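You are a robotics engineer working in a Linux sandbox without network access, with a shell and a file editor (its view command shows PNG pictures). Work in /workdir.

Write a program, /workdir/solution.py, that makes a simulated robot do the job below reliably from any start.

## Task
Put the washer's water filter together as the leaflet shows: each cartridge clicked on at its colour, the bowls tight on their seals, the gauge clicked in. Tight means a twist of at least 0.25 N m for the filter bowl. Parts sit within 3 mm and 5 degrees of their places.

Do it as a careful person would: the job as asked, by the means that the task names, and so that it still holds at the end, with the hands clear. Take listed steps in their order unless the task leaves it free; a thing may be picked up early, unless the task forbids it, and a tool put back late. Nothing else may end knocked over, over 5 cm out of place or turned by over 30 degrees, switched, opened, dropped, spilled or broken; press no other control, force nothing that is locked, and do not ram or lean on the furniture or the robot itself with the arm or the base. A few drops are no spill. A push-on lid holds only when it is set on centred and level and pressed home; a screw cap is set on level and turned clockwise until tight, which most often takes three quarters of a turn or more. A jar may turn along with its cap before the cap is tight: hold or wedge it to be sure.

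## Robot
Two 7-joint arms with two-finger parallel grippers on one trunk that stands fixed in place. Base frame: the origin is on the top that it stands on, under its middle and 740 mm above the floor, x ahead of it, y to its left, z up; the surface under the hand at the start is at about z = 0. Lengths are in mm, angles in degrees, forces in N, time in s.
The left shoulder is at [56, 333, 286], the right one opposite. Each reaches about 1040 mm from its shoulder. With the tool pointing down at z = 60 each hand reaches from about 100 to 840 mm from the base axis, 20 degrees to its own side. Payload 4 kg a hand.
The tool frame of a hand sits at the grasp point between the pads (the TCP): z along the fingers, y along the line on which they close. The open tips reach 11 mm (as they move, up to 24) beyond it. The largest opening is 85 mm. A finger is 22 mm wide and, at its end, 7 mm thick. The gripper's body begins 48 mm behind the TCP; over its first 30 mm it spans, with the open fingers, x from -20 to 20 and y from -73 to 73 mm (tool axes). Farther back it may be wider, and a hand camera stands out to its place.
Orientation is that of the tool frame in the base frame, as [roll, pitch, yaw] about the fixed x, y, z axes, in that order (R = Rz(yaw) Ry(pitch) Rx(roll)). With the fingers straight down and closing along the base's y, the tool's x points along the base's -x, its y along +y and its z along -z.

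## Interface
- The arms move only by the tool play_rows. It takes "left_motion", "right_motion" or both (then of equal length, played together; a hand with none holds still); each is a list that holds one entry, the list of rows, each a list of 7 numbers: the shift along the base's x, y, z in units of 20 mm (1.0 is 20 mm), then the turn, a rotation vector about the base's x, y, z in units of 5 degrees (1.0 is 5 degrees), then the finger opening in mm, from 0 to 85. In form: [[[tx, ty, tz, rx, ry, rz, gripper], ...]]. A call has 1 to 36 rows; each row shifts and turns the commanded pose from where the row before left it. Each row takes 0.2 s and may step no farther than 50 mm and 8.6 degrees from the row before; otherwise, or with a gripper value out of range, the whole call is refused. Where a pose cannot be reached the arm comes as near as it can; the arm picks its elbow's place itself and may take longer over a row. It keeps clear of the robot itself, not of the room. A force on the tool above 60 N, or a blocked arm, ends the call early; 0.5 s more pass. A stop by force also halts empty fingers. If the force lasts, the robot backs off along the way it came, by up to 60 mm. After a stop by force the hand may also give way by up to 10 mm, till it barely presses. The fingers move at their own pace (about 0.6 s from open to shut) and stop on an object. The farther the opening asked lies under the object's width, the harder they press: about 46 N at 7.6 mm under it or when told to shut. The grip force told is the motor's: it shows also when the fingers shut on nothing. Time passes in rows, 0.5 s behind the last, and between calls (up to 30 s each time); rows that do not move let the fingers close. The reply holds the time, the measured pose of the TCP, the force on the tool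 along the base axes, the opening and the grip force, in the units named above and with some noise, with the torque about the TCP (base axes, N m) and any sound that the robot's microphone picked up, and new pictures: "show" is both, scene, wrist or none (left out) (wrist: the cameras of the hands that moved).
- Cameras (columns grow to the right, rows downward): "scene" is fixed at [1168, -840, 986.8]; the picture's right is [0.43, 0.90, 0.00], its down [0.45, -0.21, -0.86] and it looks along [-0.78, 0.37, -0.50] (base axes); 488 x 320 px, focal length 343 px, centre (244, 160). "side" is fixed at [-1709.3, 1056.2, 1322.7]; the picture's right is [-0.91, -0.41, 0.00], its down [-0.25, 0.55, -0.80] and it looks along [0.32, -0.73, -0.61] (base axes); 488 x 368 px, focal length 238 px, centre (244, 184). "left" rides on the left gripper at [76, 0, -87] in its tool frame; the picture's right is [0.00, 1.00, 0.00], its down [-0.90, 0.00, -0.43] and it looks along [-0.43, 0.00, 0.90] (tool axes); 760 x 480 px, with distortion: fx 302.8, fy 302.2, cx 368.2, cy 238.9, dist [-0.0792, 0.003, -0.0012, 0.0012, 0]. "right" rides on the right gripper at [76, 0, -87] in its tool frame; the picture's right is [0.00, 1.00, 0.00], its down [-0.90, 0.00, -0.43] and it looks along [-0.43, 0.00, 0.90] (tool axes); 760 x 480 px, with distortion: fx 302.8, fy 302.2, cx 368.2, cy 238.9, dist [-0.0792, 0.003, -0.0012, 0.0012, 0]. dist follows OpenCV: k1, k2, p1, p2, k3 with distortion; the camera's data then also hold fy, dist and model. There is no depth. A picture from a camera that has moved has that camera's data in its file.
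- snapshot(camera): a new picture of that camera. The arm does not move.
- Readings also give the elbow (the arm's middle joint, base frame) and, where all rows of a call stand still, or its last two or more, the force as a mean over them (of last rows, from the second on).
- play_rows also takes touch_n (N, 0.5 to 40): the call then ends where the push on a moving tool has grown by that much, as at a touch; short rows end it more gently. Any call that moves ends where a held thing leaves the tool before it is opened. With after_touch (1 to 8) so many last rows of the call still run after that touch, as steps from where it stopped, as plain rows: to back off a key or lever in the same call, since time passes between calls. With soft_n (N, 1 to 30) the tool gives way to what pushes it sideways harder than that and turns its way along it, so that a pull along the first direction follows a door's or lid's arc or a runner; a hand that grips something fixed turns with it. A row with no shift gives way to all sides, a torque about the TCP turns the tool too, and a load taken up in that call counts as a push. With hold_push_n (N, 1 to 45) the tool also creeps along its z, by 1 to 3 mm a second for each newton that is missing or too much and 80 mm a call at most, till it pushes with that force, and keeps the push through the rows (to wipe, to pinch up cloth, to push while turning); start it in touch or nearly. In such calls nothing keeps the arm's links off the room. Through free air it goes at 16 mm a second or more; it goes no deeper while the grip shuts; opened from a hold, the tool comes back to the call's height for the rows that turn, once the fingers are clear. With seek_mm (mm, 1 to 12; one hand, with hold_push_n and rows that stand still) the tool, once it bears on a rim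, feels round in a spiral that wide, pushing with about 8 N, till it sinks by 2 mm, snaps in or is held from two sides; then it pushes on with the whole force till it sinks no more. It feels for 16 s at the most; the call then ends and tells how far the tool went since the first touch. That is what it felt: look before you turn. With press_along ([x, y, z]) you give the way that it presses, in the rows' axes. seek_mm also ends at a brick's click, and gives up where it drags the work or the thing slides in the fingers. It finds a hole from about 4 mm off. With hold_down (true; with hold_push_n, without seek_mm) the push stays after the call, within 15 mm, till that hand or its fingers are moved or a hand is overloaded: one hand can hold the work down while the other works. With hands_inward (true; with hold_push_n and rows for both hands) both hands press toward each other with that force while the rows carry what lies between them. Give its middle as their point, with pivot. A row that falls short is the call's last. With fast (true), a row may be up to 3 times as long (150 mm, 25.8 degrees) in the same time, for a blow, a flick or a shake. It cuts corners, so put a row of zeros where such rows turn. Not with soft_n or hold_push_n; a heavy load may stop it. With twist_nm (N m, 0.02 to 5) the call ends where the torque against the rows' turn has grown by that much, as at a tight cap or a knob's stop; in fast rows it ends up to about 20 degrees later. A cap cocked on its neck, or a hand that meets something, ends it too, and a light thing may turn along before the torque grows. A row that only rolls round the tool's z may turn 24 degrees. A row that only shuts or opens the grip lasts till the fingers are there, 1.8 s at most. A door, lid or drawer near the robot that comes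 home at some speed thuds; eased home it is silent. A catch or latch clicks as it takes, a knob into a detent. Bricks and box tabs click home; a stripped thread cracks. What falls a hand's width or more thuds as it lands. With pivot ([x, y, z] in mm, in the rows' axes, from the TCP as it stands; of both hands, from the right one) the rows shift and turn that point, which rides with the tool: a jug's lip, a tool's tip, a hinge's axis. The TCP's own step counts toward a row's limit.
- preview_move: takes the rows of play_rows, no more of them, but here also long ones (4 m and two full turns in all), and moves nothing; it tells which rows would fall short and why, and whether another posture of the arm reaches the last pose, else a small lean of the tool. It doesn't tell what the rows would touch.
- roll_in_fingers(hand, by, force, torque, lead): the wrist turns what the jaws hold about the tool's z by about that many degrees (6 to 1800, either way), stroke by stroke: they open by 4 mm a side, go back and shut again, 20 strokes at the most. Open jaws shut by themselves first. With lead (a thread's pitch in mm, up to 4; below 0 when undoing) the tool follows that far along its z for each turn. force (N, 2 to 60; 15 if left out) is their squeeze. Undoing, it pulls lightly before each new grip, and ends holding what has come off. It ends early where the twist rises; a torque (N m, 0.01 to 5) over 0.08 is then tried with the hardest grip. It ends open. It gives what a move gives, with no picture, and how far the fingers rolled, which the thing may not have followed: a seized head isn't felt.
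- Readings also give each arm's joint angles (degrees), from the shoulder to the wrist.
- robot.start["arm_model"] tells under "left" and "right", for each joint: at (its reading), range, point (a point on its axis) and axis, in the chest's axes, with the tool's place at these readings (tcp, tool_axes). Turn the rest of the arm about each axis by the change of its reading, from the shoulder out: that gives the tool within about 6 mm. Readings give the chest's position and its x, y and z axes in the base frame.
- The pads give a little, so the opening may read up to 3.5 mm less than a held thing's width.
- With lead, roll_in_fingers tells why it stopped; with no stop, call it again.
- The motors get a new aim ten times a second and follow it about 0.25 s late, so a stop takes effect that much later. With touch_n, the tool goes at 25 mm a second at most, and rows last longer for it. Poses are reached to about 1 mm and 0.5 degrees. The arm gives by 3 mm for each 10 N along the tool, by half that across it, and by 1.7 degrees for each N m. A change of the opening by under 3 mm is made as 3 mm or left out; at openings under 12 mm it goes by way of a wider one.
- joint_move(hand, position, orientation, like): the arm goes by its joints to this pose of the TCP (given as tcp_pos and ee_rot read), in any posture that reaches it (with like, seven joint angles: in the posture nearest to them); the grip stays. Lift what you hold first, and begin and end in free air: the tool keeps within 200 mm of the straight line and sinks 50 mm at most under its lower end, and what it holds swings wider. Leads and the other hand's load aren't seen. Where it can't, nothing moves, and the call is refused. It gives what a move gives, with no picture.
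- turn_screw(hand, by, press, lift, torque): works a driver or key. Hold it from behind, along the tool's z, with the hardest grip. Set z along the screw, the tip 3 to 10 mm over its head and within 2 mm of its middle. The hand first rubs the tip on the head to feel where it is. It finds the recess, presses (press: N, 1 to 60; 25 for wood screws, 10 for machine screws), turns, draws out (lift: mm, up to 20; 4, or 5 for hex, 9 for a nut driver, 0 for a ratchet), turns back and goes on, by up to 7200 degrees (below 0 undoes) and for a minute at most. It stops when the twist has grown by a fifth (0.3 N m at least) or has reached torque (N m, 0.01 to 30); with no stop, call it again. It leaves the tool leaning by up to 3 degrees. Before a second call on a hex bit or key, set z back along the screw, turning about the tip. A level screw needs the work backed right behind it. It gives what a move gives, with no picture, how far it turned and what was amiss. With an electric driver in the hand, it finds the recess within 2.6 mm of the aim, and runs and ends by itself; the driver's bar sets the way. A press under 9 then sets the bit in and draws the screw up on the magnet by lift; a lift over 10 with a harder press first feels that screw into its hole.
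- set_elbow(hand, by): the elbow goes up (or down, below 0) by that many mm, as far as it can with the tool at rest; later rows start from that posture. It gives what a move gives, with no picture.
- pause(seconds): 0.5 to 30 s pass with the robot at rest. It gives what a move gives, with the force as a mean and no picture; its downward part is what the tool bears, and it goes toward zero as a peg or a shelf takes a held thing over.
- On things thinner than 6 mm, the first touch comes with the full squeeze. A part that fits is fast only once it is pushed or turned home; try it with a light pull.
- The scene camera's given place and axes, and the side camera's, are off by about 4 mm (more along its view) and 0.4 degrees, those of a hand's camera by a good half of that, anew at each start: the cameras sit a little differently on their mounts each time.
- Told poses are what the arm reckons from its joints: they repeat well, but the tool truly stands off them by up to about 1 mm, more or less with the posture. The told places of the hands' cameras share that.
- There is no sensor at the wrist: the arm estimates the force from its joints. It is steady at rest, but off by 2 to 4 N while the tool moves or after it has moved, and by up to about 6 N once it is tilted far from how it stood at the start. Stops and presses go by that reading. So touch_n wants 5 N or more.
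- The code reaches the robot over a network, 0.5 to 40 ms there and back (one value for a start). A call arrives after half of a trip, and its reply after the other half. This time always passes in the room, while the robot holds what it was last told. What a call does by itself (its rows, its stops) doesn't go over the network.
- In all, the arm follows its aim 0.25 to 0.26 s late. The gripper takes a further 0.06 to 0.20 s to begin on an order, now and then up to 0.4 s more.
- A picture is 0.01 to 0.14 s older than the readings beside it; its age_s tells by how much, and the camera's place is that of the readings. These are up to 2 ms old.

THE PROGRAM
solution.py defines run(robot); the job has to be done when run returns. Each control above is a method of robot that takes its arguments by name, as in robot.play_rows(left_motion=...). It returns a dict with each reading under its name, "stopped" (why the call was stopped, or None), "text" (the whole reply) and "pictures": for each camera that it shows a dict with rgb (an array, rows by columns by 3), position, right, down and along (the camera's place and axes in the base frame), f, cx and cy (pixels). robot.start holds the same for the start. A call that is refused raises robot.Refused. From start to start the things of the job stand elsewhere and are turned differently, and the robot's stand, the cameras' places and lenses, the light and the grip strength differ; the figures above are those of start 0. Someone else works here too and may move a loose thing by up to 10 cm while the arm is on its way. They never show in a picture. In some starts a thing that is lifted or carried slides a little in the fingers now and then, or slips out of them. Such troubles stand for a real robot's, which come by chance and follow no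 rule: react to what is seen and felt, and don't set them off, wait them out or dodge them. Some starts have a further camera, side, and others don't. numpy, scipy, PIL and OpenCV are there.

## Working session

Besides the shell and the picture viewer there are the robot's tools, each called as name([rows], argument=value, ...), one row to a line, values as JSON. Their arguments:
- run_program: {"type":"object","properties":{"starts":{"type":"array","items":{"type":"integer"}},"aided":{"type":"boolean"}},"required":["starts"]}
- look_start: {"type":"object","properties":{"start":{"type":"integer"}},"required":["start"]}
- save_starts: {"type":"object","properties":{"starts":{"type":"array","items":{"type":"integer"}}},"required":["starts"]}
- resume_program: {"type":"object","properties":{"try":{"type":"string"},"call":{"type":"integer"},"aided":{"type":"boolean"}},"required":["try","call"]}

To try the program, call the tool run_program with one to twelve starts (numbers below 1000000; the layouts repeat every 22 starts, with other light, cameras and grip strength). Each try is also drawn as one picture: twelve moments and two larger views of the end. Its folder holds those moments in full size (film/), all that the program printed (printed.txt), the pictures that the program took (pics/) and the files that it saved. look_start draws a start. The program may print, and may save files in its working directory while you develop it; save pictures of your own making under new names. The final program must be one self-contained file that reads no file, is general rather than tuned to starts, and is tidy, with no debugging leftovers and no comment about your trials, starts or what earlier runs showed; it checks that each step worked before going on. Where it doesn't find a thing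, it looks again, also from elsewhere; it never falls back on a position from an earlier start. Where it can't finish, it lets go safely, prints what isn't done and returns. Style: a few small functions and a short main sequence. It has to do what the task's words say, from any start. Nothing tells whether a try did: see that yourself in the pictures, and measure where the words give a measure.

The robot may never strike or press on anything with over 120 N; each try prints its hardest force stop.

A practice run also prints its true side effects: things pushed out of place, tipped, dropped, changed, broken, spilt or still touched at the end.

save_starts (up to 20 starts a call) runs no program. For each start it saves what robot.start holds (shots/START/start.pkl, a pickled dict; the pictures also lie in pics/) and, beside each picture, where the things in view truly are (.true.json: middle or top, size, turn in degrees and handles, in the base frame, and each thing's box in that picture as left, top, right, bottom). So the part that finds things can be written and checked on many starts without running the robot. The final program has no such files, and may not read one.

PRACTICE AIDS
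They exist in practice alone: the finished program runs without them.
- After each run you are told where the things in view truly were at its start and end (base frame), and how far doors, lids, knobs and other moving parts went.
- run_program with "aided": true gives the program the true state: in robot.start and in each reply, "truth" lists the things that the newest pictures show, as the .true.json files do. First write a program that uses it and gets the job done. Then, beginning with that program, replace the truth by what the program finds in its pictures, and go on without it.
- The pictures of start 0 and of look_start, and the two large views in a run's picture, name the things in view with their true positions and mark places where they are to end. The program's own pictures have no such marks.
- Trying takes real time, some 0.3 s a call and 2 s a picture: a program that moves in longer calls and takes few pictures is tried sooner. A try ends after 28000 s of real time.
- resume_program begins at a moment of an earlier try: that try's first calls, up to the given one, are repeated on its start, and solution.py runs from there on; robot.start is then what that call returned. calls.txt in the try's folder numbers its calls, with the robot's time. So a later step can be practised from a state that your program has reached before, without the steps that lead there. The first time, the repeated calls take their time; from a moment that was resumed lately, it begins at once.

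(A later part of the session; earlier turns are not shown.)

```bash
cd /workdir && grep -E '^(==|Setback|   > (twist|rests|screw|head))' runs/017_start0/printed.txt | cut -c1-200 | sed -n '20,140p'
```

```text
   > rests_on_seat sediment m0.86 at[175.6  -1.5  88.4] tilt3.0 err[0.6 2.5 4.4] truetilt4 moved [3.6 1.9 8.4]
Setback: the sediment is not on its seat
== clear_hands t334
   > rests_on_seat sediment m0.78 at[174.6  -3.6  84.1] tilt4.5 err[-0.4  0.4  0.1] truetilt4 moved [2.5 0.1 4.1]
== survey 23s [np.float64(-684.0), np.float64(512.0)] 
   > head m0.66 at[196.9 -90.2  30. ] tilt0.0 err[-0.1 -0.2 -0. ] truetilt0 
== press_home t434 sediment
   > rests_on_seat sediment m0.88 at[175.8  -1.2  88.7] tilt3.2 err[0.8 2.8 4.7] truetilt4 moved [3.9 2.  8.7]
Setback: the sediment is not on its seat
== clear_hands t462
   > rests_on_seat sediment m0.78 at[174.6  -3.9  83.6] tilt4.5 err[-0.4  0.1 -0.4] truetilt4 moved [ 2.6 -0.1  3.6]
== survey 21s [np.float64(-684.0), np.float64(512.0)] 
   > head m0.66 at[196.8 -90.3  30. ] tilt0.0 err[-0.2 -0.3  0. ] truetilt0 
== press_home t569 sediment
   > rests_on_seat sediment m0.87 at[175.7  -1.7  88.3] tilt3.0 err[0.7 2.3 4.3] truetilt4 moved [3.8 1.9 8.3]
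Setback: the sediment is not on its seat
== clear_hands t596
   > rests_on_seat sediment m0.85 at[174.1  -2.6  82.9] tilt3.9 err[-0.9  1.4 -1.1] truetilt4 moved [2.  0.4 2.9]
== survey 23s [np.float64(-684.0), np.float64(512.0)] 
   > head m0.68 at[196.8 -89.5  30. ] tilt0.0 err[-0.2  0.5 -0. ] truetilt0 
== press_home t706 sediment
   > rests_on_seat sediment m0.84 at[173.7  -2.   85.5] tilt5.1 err[-1.3  2.   1.5] truetilt4 moved [1.3 1.7 5.5]
== look_at_ends t743 carbon
== pick_up t752 carbon left cost6 open46 tilt25 place[422.3 330.   28.8]
== set_on t774 carbon
== press_home t800 carbon
   > rests_on_seat carbon m0.77 at[223.6 -72.   86.1] tilt1.6 err[1.6 0.  4.1] truetilt2 moved [ 1.8 -0.   6.1]
== pick_up t814 bowl left cost6 open68 tilt29 place[ 290.  -302.9   40. ]
== set_on t831 bowl
== screw_tight t858 bowl
   > rests_on_seat bowl m0.58 at[170.5  -3.5  94.5] tilt3.1 err[-2.5  1.5  0.5] truetilt0 moved [-1.7  0.3  4.5]
   > twist 0.05 [([197.0, -91.0, 30.0], -55.0), ([173.0, -4.0, 92.0], 116.0)]
   > twist 0.02 [([197.0, -91.0, 30.0], -55.0), ([173.0, -4.0, 89.0], -159.0)]
   > twist 0.07 [([197.0, -91.0, 30.0], -55.0), ([173.0, -4.0, 87.0], -73.0)]
   > twist 0.48 [([197.0, -91.0, 30.0], -55.0), ([173.0, -4.0, 85.0], 27.0)]
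   > screw_tight bowl m0.63 at[172.6  -5.   82.7] tilt1.4 err[-0.4 -1.  -2.3] truetilt0 moved [ 0.4 -1.1 -4.3]
== pick_up t959 bowl right cost16 open68 tilt45 place[ 336.7 -423.6   34.5]
== set_on t975 bowl
== screw_tight t1014 bowl
   > rests_on_seat bowl m0.46 at[223.6 -72.4  92.1] tilt1.9 err[-0.4  0.6 -1.9] truetilt0 moved [-0.3  0.6  2.1]
   > twist 0.02 [([200.0, -90.0, 30.0], -55.0), ([176.0, -3.0, 85.0], 27.0), ([224.0, -73.0, 93.0], -110.0)]
   > twist 0.03 [([200.0, -90.0, 30.0], -55.0), ([176.0, -3.0, 85.0], 27.0), ([224.0, -73.0, 91.0], -25.0)]
   > twist 0.05 [([200.0, -90.0, 30.0], -55.0), ([176.0, -3.0, 85.0], 27.0), ([224.0, -73.0, 89.0], 60.0)]
   > twist 0.05 [([200.0, -90.0, 30.0], -55.0), ([176.0, -3.0, 85.0], 27.0), ([224.0, -73.0, 86.0], 145.0)]
   > twist 0.18 [([200.0, -90.0, 30.0], -55.0), ([176.0, -3.0, 85.0], 27.0), ([224.0, -73.0, 85.0], -27.0)]
   > twist 0.70 [([200.0, -90.0, 30.0], -55.0), ([176.0, -3.0, 85.0], 27.0), ([224.0, -73.0, 85.0], -29.0)]
   > screw_tight bowl m0.47 at[225.6 -73.6  80.7] tilt1.9 err[ 1.6 -0.6 -4.3] truetilt0 moved [ 1.6 -0.6 -6.3]
== pick_up t1126 bowl right cost18 open68 tilt62 place[ 217.2 -418.8   32. ]
== set_on t1155 bowl
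== screw_tight t1194 bowl
   > rests_on_seat bowl m0.53 at[ 270.3 -145.5  103.1] tilt5.4 err[-2.7 -2.5  9.1] truetilt0 moved [-3.6 -3.  13.1]
Setback: the bowl is not on its seat
== clear_hands t1206
== survey 6s [np.float64(-684.0), np.float64(512.0)] 
   > head m0.89 at[200.9 -89.9  30. ] tilt0.0 err[0.9 1.1 0. ] truetilt0
Setback: the head was not found
== clear_hands t1284
== survey 6s [np.float64(-684.0), np.float64(512.0)] 
   > head m0.89 at[200.9 -89.9  30. ] tilt0.0 err[0.9 1.1 0. ] truetilt0
Setback: the head was not found
== clear_hands t1395
== survey 6s [np.float64(-684.0), np.float64(512.0)] 
   > head m0.89 at[200.9 -89.9  30. ] tilt0.0 err[0.9 1.1 0. ] truetilt0
Setback: the head was not found
== clear_hands t1503
== survey 7s [np.float64(-684.0), np.float64(512.0)] 
   > head m0.89 at[200.9 -89.9  30. ] tilt0.0 err[0.9 1.1 0. ] truetilt0
Setback: the head was not found
== clear_hands t1607
== survey 7s [np.float64(-684.0), np.float64(512.0)] 
   > head m0.89 at[200.9 -89.9  30. ] tilt0.0 err[0.9 1.1 0. ] truetilt0
Setback: the head was not found
== clear_hands t1721
== survey 6s [np.float64(-684.0), np.float64(512.0)] 
   > head m0.89 at[200.9 -89.9  30. ] tilt0.0 err[0.9 1.1 0. ] truetilt0
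Setback: the head was not found
== clear_hands t1830
== survey 6s [np.float64(-684.0), np.float64(512.0)] 
   > head m0.89 at[200.9 -89.9  30. ] tilt0.0 err[0.9 1.1 0. ] truetilt0
Setback: the head was not found
== clear_hands t1934
== survey 6s [np.float64(-684.0), np.float64(512.0)] 
   > head m0.89 at[200.9 -89.9  30. ] tilt0.0 err[0.9 1.1 0. ] truetilt0
Setback: the head was not found
== withdraw t2044
== clear_hands t2044
== clear_hands t2044
```

View /workdir/runs/017_start0/film.png

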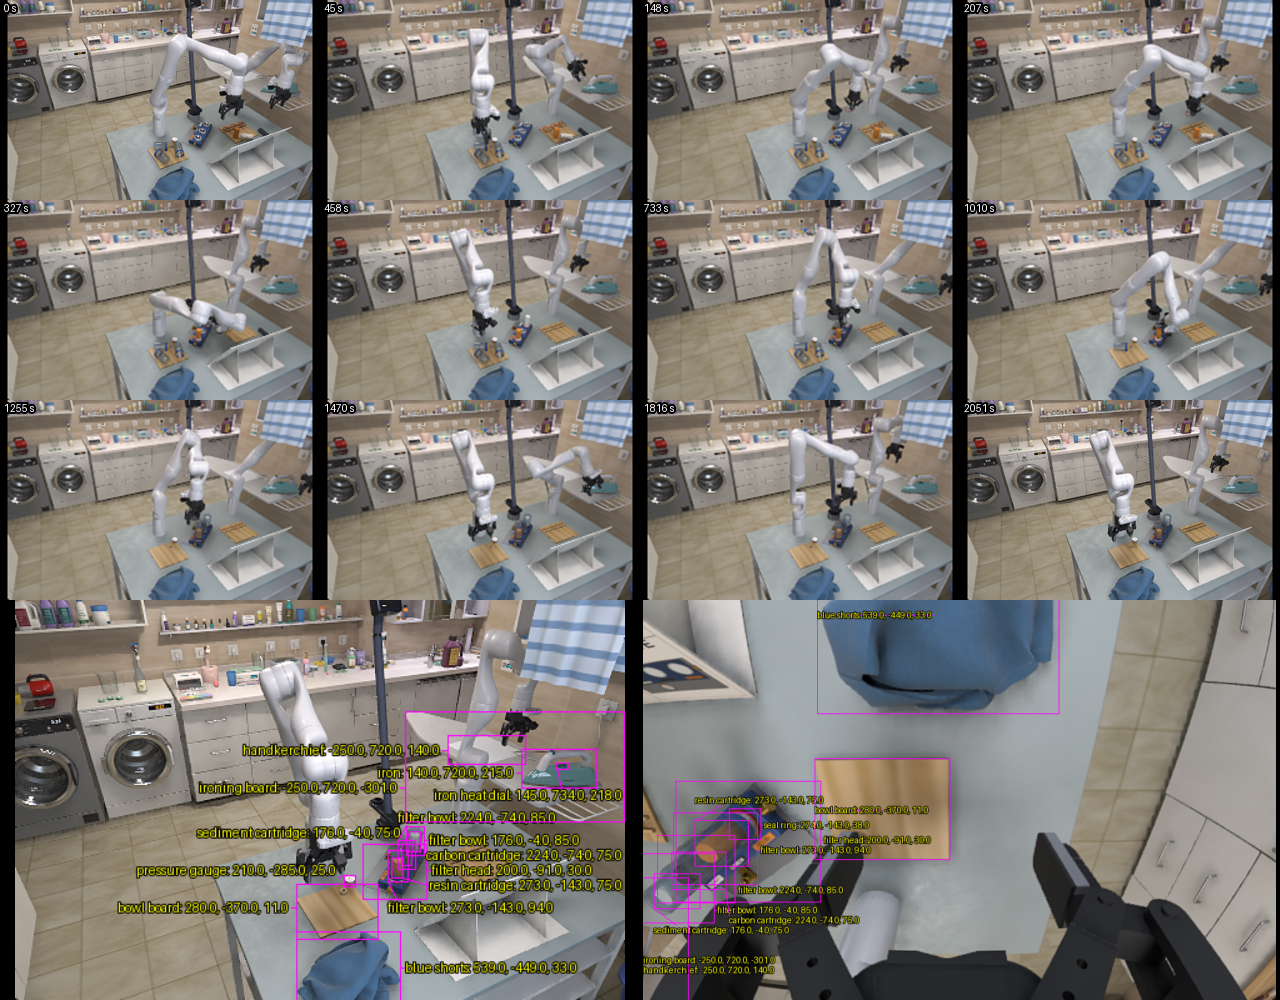

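```bash
cd /workdir && sed -n '/^== press_home t706/,/^== pick_up t959/p' runs/017_start0/printed.txt | grep -v ' jm ' | cut -c1-260
```

```text
== press_home t706 sediment
  #301 rows[0.0, 0.0, 0.0]r0o0 r t731 p[350.6, -473.8, 250.2] F[-0.7, 2.0, 1.6] Tz-0.01 w0.0/37.0  
  #304 snap right
   > measure_head head m0.84 at[197.3 -90.2  30. ] tilt0.0 err[ 0.3 -0.2 -0. ] truetilt0 moved [ 0.5 -0.7 -0. ]
   > rests_on_seat sediment m0.84 at[173.7  -2.   85.5] tilt5.1 err[-1.3  2.   1.5] truetilt4 moved [1.3 1.7 5.5]
  #305 rows[0.3, -0.4, -79.5]r0o0 r t737 p[172.7, -3.8, 168.8] F[-0.1, 0.9, 0.4] Tz-0.02 w0.0/36.9  
  #306 rows[-0.2, 0.1, -30.7]r0o0 touc7 r t739 p[172.1, -3.3, 147.8] F[-0.9, 1.4, 1.0] Tz0.05 w0.0/36.5   the force on the tool changed by as much as was asked; the 
  #307 rows[0.0, 0.0, 0.0]r0o0 hold45 r t741 p[172.0, -1.7, 137.8] F[-6.6, -5.6, 44.9] Tz-0.07 w0.0/35.9   heard: snap
  #308 rows[0.0, 0.0, 109.8]r0o0 r t743 p[172.0, -3.5, 230.6] F[0.2, 1.5, 1.6] Tz-0.04 w0.0/37.0  
  #309 rows[0.0, 1.8, 17.0]r0o0 r t743 p[172.7, -2.0, 246.9] F[-0.2, 2.1, 1.9] Tz-0.04 w0.0/36.5  
   > vote carbon 0.00
== look_at_ends t743 carbon
  #313 snap left
   > vote carbon 0.15
== pick_up t752 carbon left cost6 open46 tilt25 place[422.3 330.   28.8]
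  #314 rows[0.0, 0.0, 0.0]r0o46 l t755 p[451.0, 330.8, 126.1] F[0.9, 0.6, -0.3] Tz0.05 w46.4/0.1  
  #317 snap left
   > pick_up carbon m0.98 at[394.6 331.9  16.2] tilt90.4 err[-0.4  0.9  0.2] truetilt90 moved [ 0.2 -0.2 -0.1]
  #318 rows[0.4, -0.1, -50.1]r0o46 l t768 p[422.5, 329.4, 88.0] F[0.6, 0.7, 0.4] Tz0.2 w46.4/0.1  
  #319 snap left
   > pick_up carbon m0.96 at[394.5 332.2  16. ] tilt90.4 err[-0.5  1.2  0. ] truetilt90 moved [-0.1  0.3 -0.1]
  #320 rows[-0.0, 0.8, -9.5]r0o46 l t768 p[422.2, 330.7, 79.3] F[0.0, 0.2, 1.3] Tz0.04 w46.4/0.0  
  #321 rows[0.3, -0.5, -50.8]r0o46 touc7 l t771 p[422.7, 330.9, 28.5] F[0.8, 0.4, 0.0] Tz0.0 w46.4/0.1  
  #322 rows[0.0, 0.0, 0.0]r0o0 l t772 p[422.7, 330.9, 28.5] F[0.8, 0.5, 0.3] Tz-0.01 w32.0/45.6  
  #323 rows[0.0, 0.0, 110.3]r0o0 l t774 p[422.3, 331.0, 140.0] F[0.9, 1.0, -2.6] Tz-0.06 w32.0/46.0  
  #324 snap left
   > held carbon m0.91 at[394.5 333.3 126.4] tilt93.0 err[ 0.5  1.3 -0.6] truetilt90 in tool [19.5  0.1 24.1] [-0.93, 0.01, -0.38]
== set_on t774 carbon
  #329 snap left
   > held carbon m1.00 at[221.3 -73.2 188.9] tilt0.2 err[-0.7 -0.2  0.9] truetilt3 in tool [19.7  0.5 24. ] [-0.93, 0.01, -0.37]
   > measure_head head m0.04 at[195.8 -91.   30. ] tilt0.0 err[-1.2 -1.  -0. ] truetilt0 moved [-1.4 -1.   0. ]
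  #330 rows[0.1, 0.1, 0.0]r0o0 l t788 p[231.7, -62.6, 216.1] F[1.6, 0.7, 0.5] Tz-0.27 w32.0/46.0  
  #331 rows[-0.1, 0.2, -70.9]r0o0 touc7 l t792 p[231.5, -62.4, 145.0] F[-0.3, -1.3, 2.0] Tz-0.21 w32.0/45.8  
  #332 snap left
   > held carbon m1.00 at[221.1 -73.6 118.3] tilt0.5 err[-0.9 -0.6  0.3] truetilt3 in tool [19.1  0.6 24.1] [-0.93, 0.01, -0.38]
   > measure_head head m0.61 at[196.7 -90.1  30. ] tilt0.0 err[-0.3 -0.1  0. ] truetilt0 moved [-0.5 -0.   0. ]
  #333 rows[-0.3, 0.2, 0.0]r1o0 l t792 p[231.6, -62.3, 145.1] F[-0.2, -1.7, 1.3] Tz-0.31 w32.0/46.5  
  #334 rows[-0.4, 0.1, -15.3]r0o0 touc7 l t794 p[231.4, -62.1, 130.2] F[0.0, 0.2, 1.6] Tz-0.14 w32.0/45.5  
  #335 rows[0.0, 0.0, 0.0]r0o0 hold25 seek5 l t798 p[232.0, -62.1, 109.4] F[-0.3, 0.1, 4.2] Tz0.05 w31.6/45.6   it sank and bears again, or is held from two sides; the com the left tool went since the first touch: [-0.1, 0.0, -8.4]
  #336 rows[0.0, 0.0, 0.0]r0o42 l t799 p[232.0, -62.1, 109.4] F[-0.2, 0.2, 3.7] Tz-0.01 w42.4/0.0  
  #337 rows[0.0, 0.0, 106.8]r0o42 l t800 p[232.7, -61.7, 217.0] F[-0.1, -0.6, 0.8] Tz-0.18 w42.4/0.0  
== press_home t800 carbon
  #338 rows[0.0, 0.0, 0.0]r0o0 l t802 p[231.9, -61.7, 216.5] F[-0.5, -0.5, 1.7] Tz-0.11 w0.0/37.0  
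  #341 snap left
   > measure_head head m0.90 at[197.7 -89.   30. ] tilt0.0 err[0.7 1.  0. ] truetilt0 moved [0.9 1.3 0. ]
   > rests_on_seat carbon m0.77 at[223.6 -72.   86.1] tilt1.6 err[1.6 0.  4.1] truetilt2 moved [ 1.8 -0.   6.1]
  #342 rows[1.2, 1.0, -80.3]r0o0 l t808 p[221.7, -72.4, 167.5] F[-0.1, 0.4, 0.2] Tz-0.05 w0.0/37.0  
  #343 rows[0.0, 0.5, -29.4]r0o0 touc7 l t810 p[221.7, -72.6, 144.6] F[1.0, 0.1, 1.4] Tz0.04 w0.0/36.9   the force on the tool changed by as much as was asked; the 
  #344 rows[0.0, 0.0, 0.0]r0o0 hold45 l t812 p[220.9, -73.5, 137.5] F[-0.8, 6.7, 44.3] Tz0.16 w0.0/36.3   heard: snap
  #345 rows[0.0, 0.0, 110.9]r0o0 l t814 p[221.8, -71.9, 228.7] F[0.3, 0.5, -1.5] Tz-0.04 w0.0/36.8  
  #346 rows[-0.9, -1.6, 19.7]r0o0 l t814 p[220.7, -73.5, 248.3] F[0.8, 0.3, -1.2] Tz-0.06 w0.0/36.8  
== pick_up t814 bowl left cost6 open68 tilt29 place[ 290.  -302.9   40. ]
  #347 rows[0.0, 0.0, 0.0]r0o68 l t818 p[220.8, -73.6, 248.1] F[0.9, 0.3, -1.3] Tz-0.06 w68.0/0.1  
  #350 snap left
   > pick_up bowl m0.84 at[ 301.4 -308.1   33.8] tilt90.2 err[-0.6 -0.1 -1.2] truetilt90 moved [ 1.4 -0.2 -0.1]
  #351 rows[2.0, -0.4, -49.7]r1o68 l t823 p[292.3, -303.6, 99.7] F[-0.2, 0.1, 0.1] Tz0.1 w68.0/0.0  
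  #352 snap left
   > pick_up bowl m0.80 at[ 300.8 -308.    33.7] tilt90.1 err[-1.2  0.  -1.3] truetilt90 moved [-0.6  0.1 -0.1]
  #353 rows[-1.5, 0.3, -9.9]r0o68 l t824 p[290.1, -303.3, 90.7] F[-0.1, 0.6, 0.9] Tz0.02 w68.4/0.1  
  #354 rows[0.7, -0.0, -0.9]r0o68 l t825 p[291.2, -303.6, 90.0] F[0.1, 1.3, -0.4] Tz0.0 w68.0/0.0  
  #355 rows[-0.4, 0.3, -50.2]r0o68 touc7 l t827 p[290.9, -302.9, 38.8] F[0.2, -0.2, 1.5] Tz0.06 w68.0/0.1  
  #356 rows[0.0, 0.0, 0.0]r0o0 l t829 p[291.0, -303.1, 38.5] F[1.1, 1.4, -0.2] Tz-0.19 w52.8/45.7  
  #357 rows[0.0, 0.0, 111.1]r0o0 l t831 p[291.4, -303.3, 150.4] F[0.5, 0.7, -2.1] Tz-0.1 w52.8/45.5  
  #358 snap left
   > held bowl m0.86 at[ 301.1 -306.8  150.7] tilt88.1 err[-1.9  2.2  3.7] truetilt90 in tool [9.4 0.7 4.2] [-0.89, -0.02, -0.46]
== set_on t831 bowl
  #364 snap left
   > held bowl m0.90 at[171.2  -4.7 201.1] tilt5.2 err[1.2 1.3 1.1] truetilt2 in tool [9.5 1.  7. ] [-0.93, -0.02, -0.38]
   > measure_head head m0.75 at[197.7 -89.5  30. ] tilt0.0 err[0.7 0.5 0. ] truetilt0 moved [ 0.3 -0.8  0. ]
  #365 rows[3.5, 2.8, 0.0]r5o0 l t842 p[175.2, 0.1, 213.2] F[-0.2, -0.8, 1.1] Tz-0.05 w52.8/45.8  
  #366 rows[0.2, -0.1, -85.7]r0o0 touc7 l t846 p[175.5, 0.3, 126.7] F[-1.7, -0.3, 2.3] Tz0.14 w52.8/45.7  
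  #367 snap left
   > held bowl m0.80 at[172.6  -3.3 114.7] tilt0.5 err[-0.4  0.7  0.7] truetilt3 in tool [9.3 0.6 8.8] [-0.93, -0.03, -0.38]
   > measure_head head m0.68 at[196.9 -90.2  30. ] tilt0.0 err[-0.1 -0.2  0. ] truetilt0 moved [-1.  -0.5  0. ]
  #368 rows[-0.1, -0.3, 0.0]r1o0 l t847 p[175.6, 0.1, 126.4] F[-1.7, -0.6, 2.4] Tz0.09 w52.8/44.8  
  #369 rows[-0.2, -0.1, -13.4]r0o0 touc7 l t848 p[175.1, -0.1, 113.1] F[0.4, 0.2, 1.2] Tz0.03 w52.8/44.9  
  #370 rows[0.0, 0.0, 0.0]r0o0 hold10 seek5 l t855 p[175.6, -0.9, 107.8] F[0.4, -0.5, 2.6] Tz-0.16 w52.4/44.6   it sank and bears again, or is held from two sides; the com the left tool went since the first touch: [1.0, -1.1, -2.8]
  #371 rows[0.0, 0.0, 0.0]r0o63 l t856 p[175.6, -0.9, 107.7] F[0.5, 0.1, 2.1] Tz-0.14 w63.2/0.1  
  #372 rows[0.0, 0.0, 105.1]r0o63 l t858 p[175.5, -0.8, 213.1] F[-0.1, 0.1, -0.4] Tz-0.02 w63.2/0.0  
== screw_tight t858 bowl
  #375 rows[0.0, 0.0, 0.0]r0o66 r t866 p[400.0, -469.8, 270.4] F[-0.5, 1.3, 0.7] Tz-0.05 w66.4/0.1  
  #378 snap right
   > measure_head head m0.86 at[197.  -90.3  30. ] tilt0.0 err[-0.   0.7  0. ] truetilt0 moved [ 0.  -0.1 -0. ]
   > rests_on_seat bowl m0.58 at[170.5  -3.5  94.5] tilt3.1 err[-2.5  1.5  0.5] truetilt0 moved [-1.7  0.3  4.5]
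  #379 rows[0.2, 0.1, -69.8]r0o66 r t873 p[172.2, -3.7, 174.4] F[-1.0, -0.8, 0.9] Tz-0.01 w66.4/0.0  
  #380 rows[0.0, -0.2, -39.4]r0o66 touc7 r t875 p[172.8, -3.6, 135.8] F[-1.0, 0.4, 0.5] Tz0.03 w66.4/0.0  
  #381 rows[0.0, 0.0, 0.0]r135o66 r t878 p[172.8, -3.9, 136.3] F[0.1, 0.0, 2.3] Tz0.0 w66.4/0.0  
  #382 rows[-0.6, 0.0, -1.3]r1o66 r t878 p[172.3, -3.2, 134.5] F[-0.2, -0.4, 1.3] Tz-0.06 w66.4/0.2  
  #383 rows[-0.1, -0.7, 0.5]r1o66 r t879 p[171.8, -3.9, 135.3] F[-0.3, -0.3, 0.4] Tz-0.11 w66.4/0.1  
  #384 rows[0.0, 0.0, 0.0]r0o50 r t880 p[173.0, -4.3, 135.9] F[3.1, 0.2, 2.9] Tz-0.13 w54.0/17.7  
  #385 rows[0.0, 0.0, 0.0]r270o50 hold8 twis0.35 r t891 p[172.8, -4.3, 133.5] F[2.4, -0.9, 6.8] Tz-0.18 w54.0/16.9  
  #386 rows[0.0, 0.0, 0.0]r5o50 r t893 p[172.8, -4.3, 133.5] F[1.9, -1.5, 6.6] Tz0.03 w54.0/17.3  
  #387 rows[0.0, 0.0, 0.0]r0o50 r t894 p[172.8, -4.3, 133.5] F[1.6, -1.4, 6.5] Tz0.01 w54.0/17.6  
  #388 rows[0.0, 0.0, 0.0]r0o66 r t895 p[172.8, -4.3, 133.5] F[-0.2, 1.0, 1.2] Tz-0.03 w66.8/0.1  
  #389 rows[0.0, 0.0, 0.0]r0o66 r t896 p[172.8, -4.3, 133.5] F[0.0, 0.8, 1.0] Tz-0.04 w66.8/0.0  
   > twist 0.05 [([197.0, -91.0, 30.0], -55.0), ([173.0, -4.0, 92.0], 116.0)]
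  #390 rows[0.0, 0.0, 0.0]r275o66 r t901 p[171.8, -4.3, 131.3] F[-0.9, 0.8, 1.3] Tz-0.12 w66.8/0.1  
  #391 rows[0.4, 0.4, 2.2]r0o66 r t901 p[172.1, -3.6, 133.8] F[-0.5, 0.3, 1.5] Tz-0.32 w66.8/0.0  
  #392 rows[0.0, 0.0, 0.0]r0o50 r t903 p[173.0, -4.2, 134.4] F[1.5, -0.8, 4.1] Tz-0.16 w54.0/17.3  
  #393 rows[0.0, 0.0, 0.0]r270o50 hold8 twis0.35 r t914 p[172.8, -4.2, 131.8] F[-1.4, -1.8, 9.4] Tz-0.04 w54.0/16.9  
  #394 rows[0.0, 0.0, 0.0]r5o50 r t915 p[172.7, -4.1, 131.8] F[0.6, -1.4, 9.5] Tz0.05 w54.0/16.9  
  #395 rows[0.0, 0.0, 0.0]r0o50 r t916 p[172.8, -4.1, 131.8] F[0.6, -1.6, 9.7] Tz0.02 w54.0/16.8  
  #396 rows[0.0, 0.0, 0.0]r0o66 r t918 p[172.8, -4.2, 131.8] F[-0.5, 1.4, 1.4] Tz0.0 w66.0/0.1  
  #397 rows[0.0, 0.0, 0.0]r0o66 r t918 p[172.8, -4.2, 131.8] F[-0.5, 1.2, 1.6] Tz0.0 w66.0/0.0  
   > twist 0.02 [([197.0, -91.0, 30.0], -55.0), ([173.0, -4.0, 89.0], -159.0)]
  #398 rows[0.0, 0.0, 0.0]r275o66 r t923 p[172.7, -3.7, 128.9] F[1.0, 1.6, -0.3] Tz0.0 w66.0/0.1  
  #399 rows[-0.5, -0.2, 2.9]r0o66 r t924 p[172.2, -3.9, 132.1] F[0.1, 1.1, -0.4] Tz-0.09 w66.0/0.0  
  #400 rows[0.0, 0.0, 0.0]r0o50 r t925 p[172.9, -4.1, 132.1] F[2.5, 0.6, 0.3] Tz-0.02 w54.0/18.1  
  #401 rows[0.0, 0.0, 0.0]r270o50 hold8 twis0.35 r t933 p[173.2, -4.3, 129.4] F[1.1, -2.9, 9.1] Tz0.09 w54.0/16.7  
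  #402 rows[0.0, 0.0, 0.0]r5o50 r t934 p[173.1, -4.3, 129.3] F[1.6, -3.2, 7.7] Tz0.02 w54.0/16.8  
  #403 rows[0.0, 0.0, 0.0]r0o50 r t935 p[173.1, -4.3, 129.3] F[1.5, -3.0, 7.9] Tz0.01 w54.0/17.1  
  #404 rows[0.0, 0.0, 0.0]r0o66 r t937 p[173.2, -4.3, 129.3] F[-0.6, 0.0, 2.0] Tz-0.04 w66.4/0.0  
  #405 rows[0.0, 0.0, 0.0]r0o66 r t938 p[173.2, -4.4, 129.3] F[-0.6, 0.0, 2.1] Tz-0.06 w66.4/0.1  
   > twist 0.07 [([197.0, -91.0, 30.0], -55.0), ([173.0, -4.0, 87.0], -73.0)]
  #406 rows[0.0, 0.0, 0.0]r275o66 r t942 p[171.7, -4.2, 127.1] F[-0.6, 0.5, 1.0] Tz-0.07 w66.4/0.1  
  #407 rows[0.5, 0.3, 2.2]r0o66 r t943 p[172.1, -3.3, 129.2] F[-0.8, 1.2, 1.0] Tz-0.08 w66.4/0.0  
  #408 rows[0.0, 0.0, 0.0]r0o50 r t944 p[173.1, -3.6, 129.7] F[2.2, 2.7, 1.0] Tz0.03 w54.4/17.4  
  #409 rows[0.0, 0.0, 0.0]r270o50 hold8 twis0.35 r t952 p[172.7, -4.0, 125.2] F[0.2, -0.5, 7.6] Tz0.04 w54.0/17.2  
  #410 rows[0.0, 0.0, 0.0]r5o50 r t954 p[172.7, -4.0, 124.8] F[1.5, 1.4, 3.6] Tz0.19 w54.0/18.2  
  #411 rows[0.0, 0.0, 0.0]r0o50 r t955 p[172.8, -4.0, 124.7] F[1.4, 0.8, 3.8] Tz0.39 w54.0/18.7  
  #412 rows[0.0, 0.0, 0.0]r0o66 r t956 p[172.8, -4.0, 124.7] F[0.5, 1.8, 1.0] Tz-0.1 w66.8/0.2  
  #413 rows[0.0, 0.0, 0.0]r0o66 r t957 p[172.8, -4.0, 124.7] F[0.6, 2.0, 1.1] Tz-0.09 w66.8/0.0  
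   > twist 0.48 [([197.0, -91.0, 30.0], -55.0), ([173.0, -4.0, 85.0], 27.0)]
  #414 rows[0.0, 0.0, 120.1]r0o66 r t959 p[172.7, -3.7, 244.3] F[0.2, -0.5, -0.5] Tz-0.06 w66.8/0.2  
  #415 snap right
   > screw_tight bowl m0.63 at[172.6  -5.   82.7] tilt1.4 err[-0.4 -1.  -2.3] truetilt0 moved [ 0.4 -1.1 -4.3]
== pick_up t959 bowl right cost16 open68 tilt45 place[ 336.7 -423.6   34.5]
```

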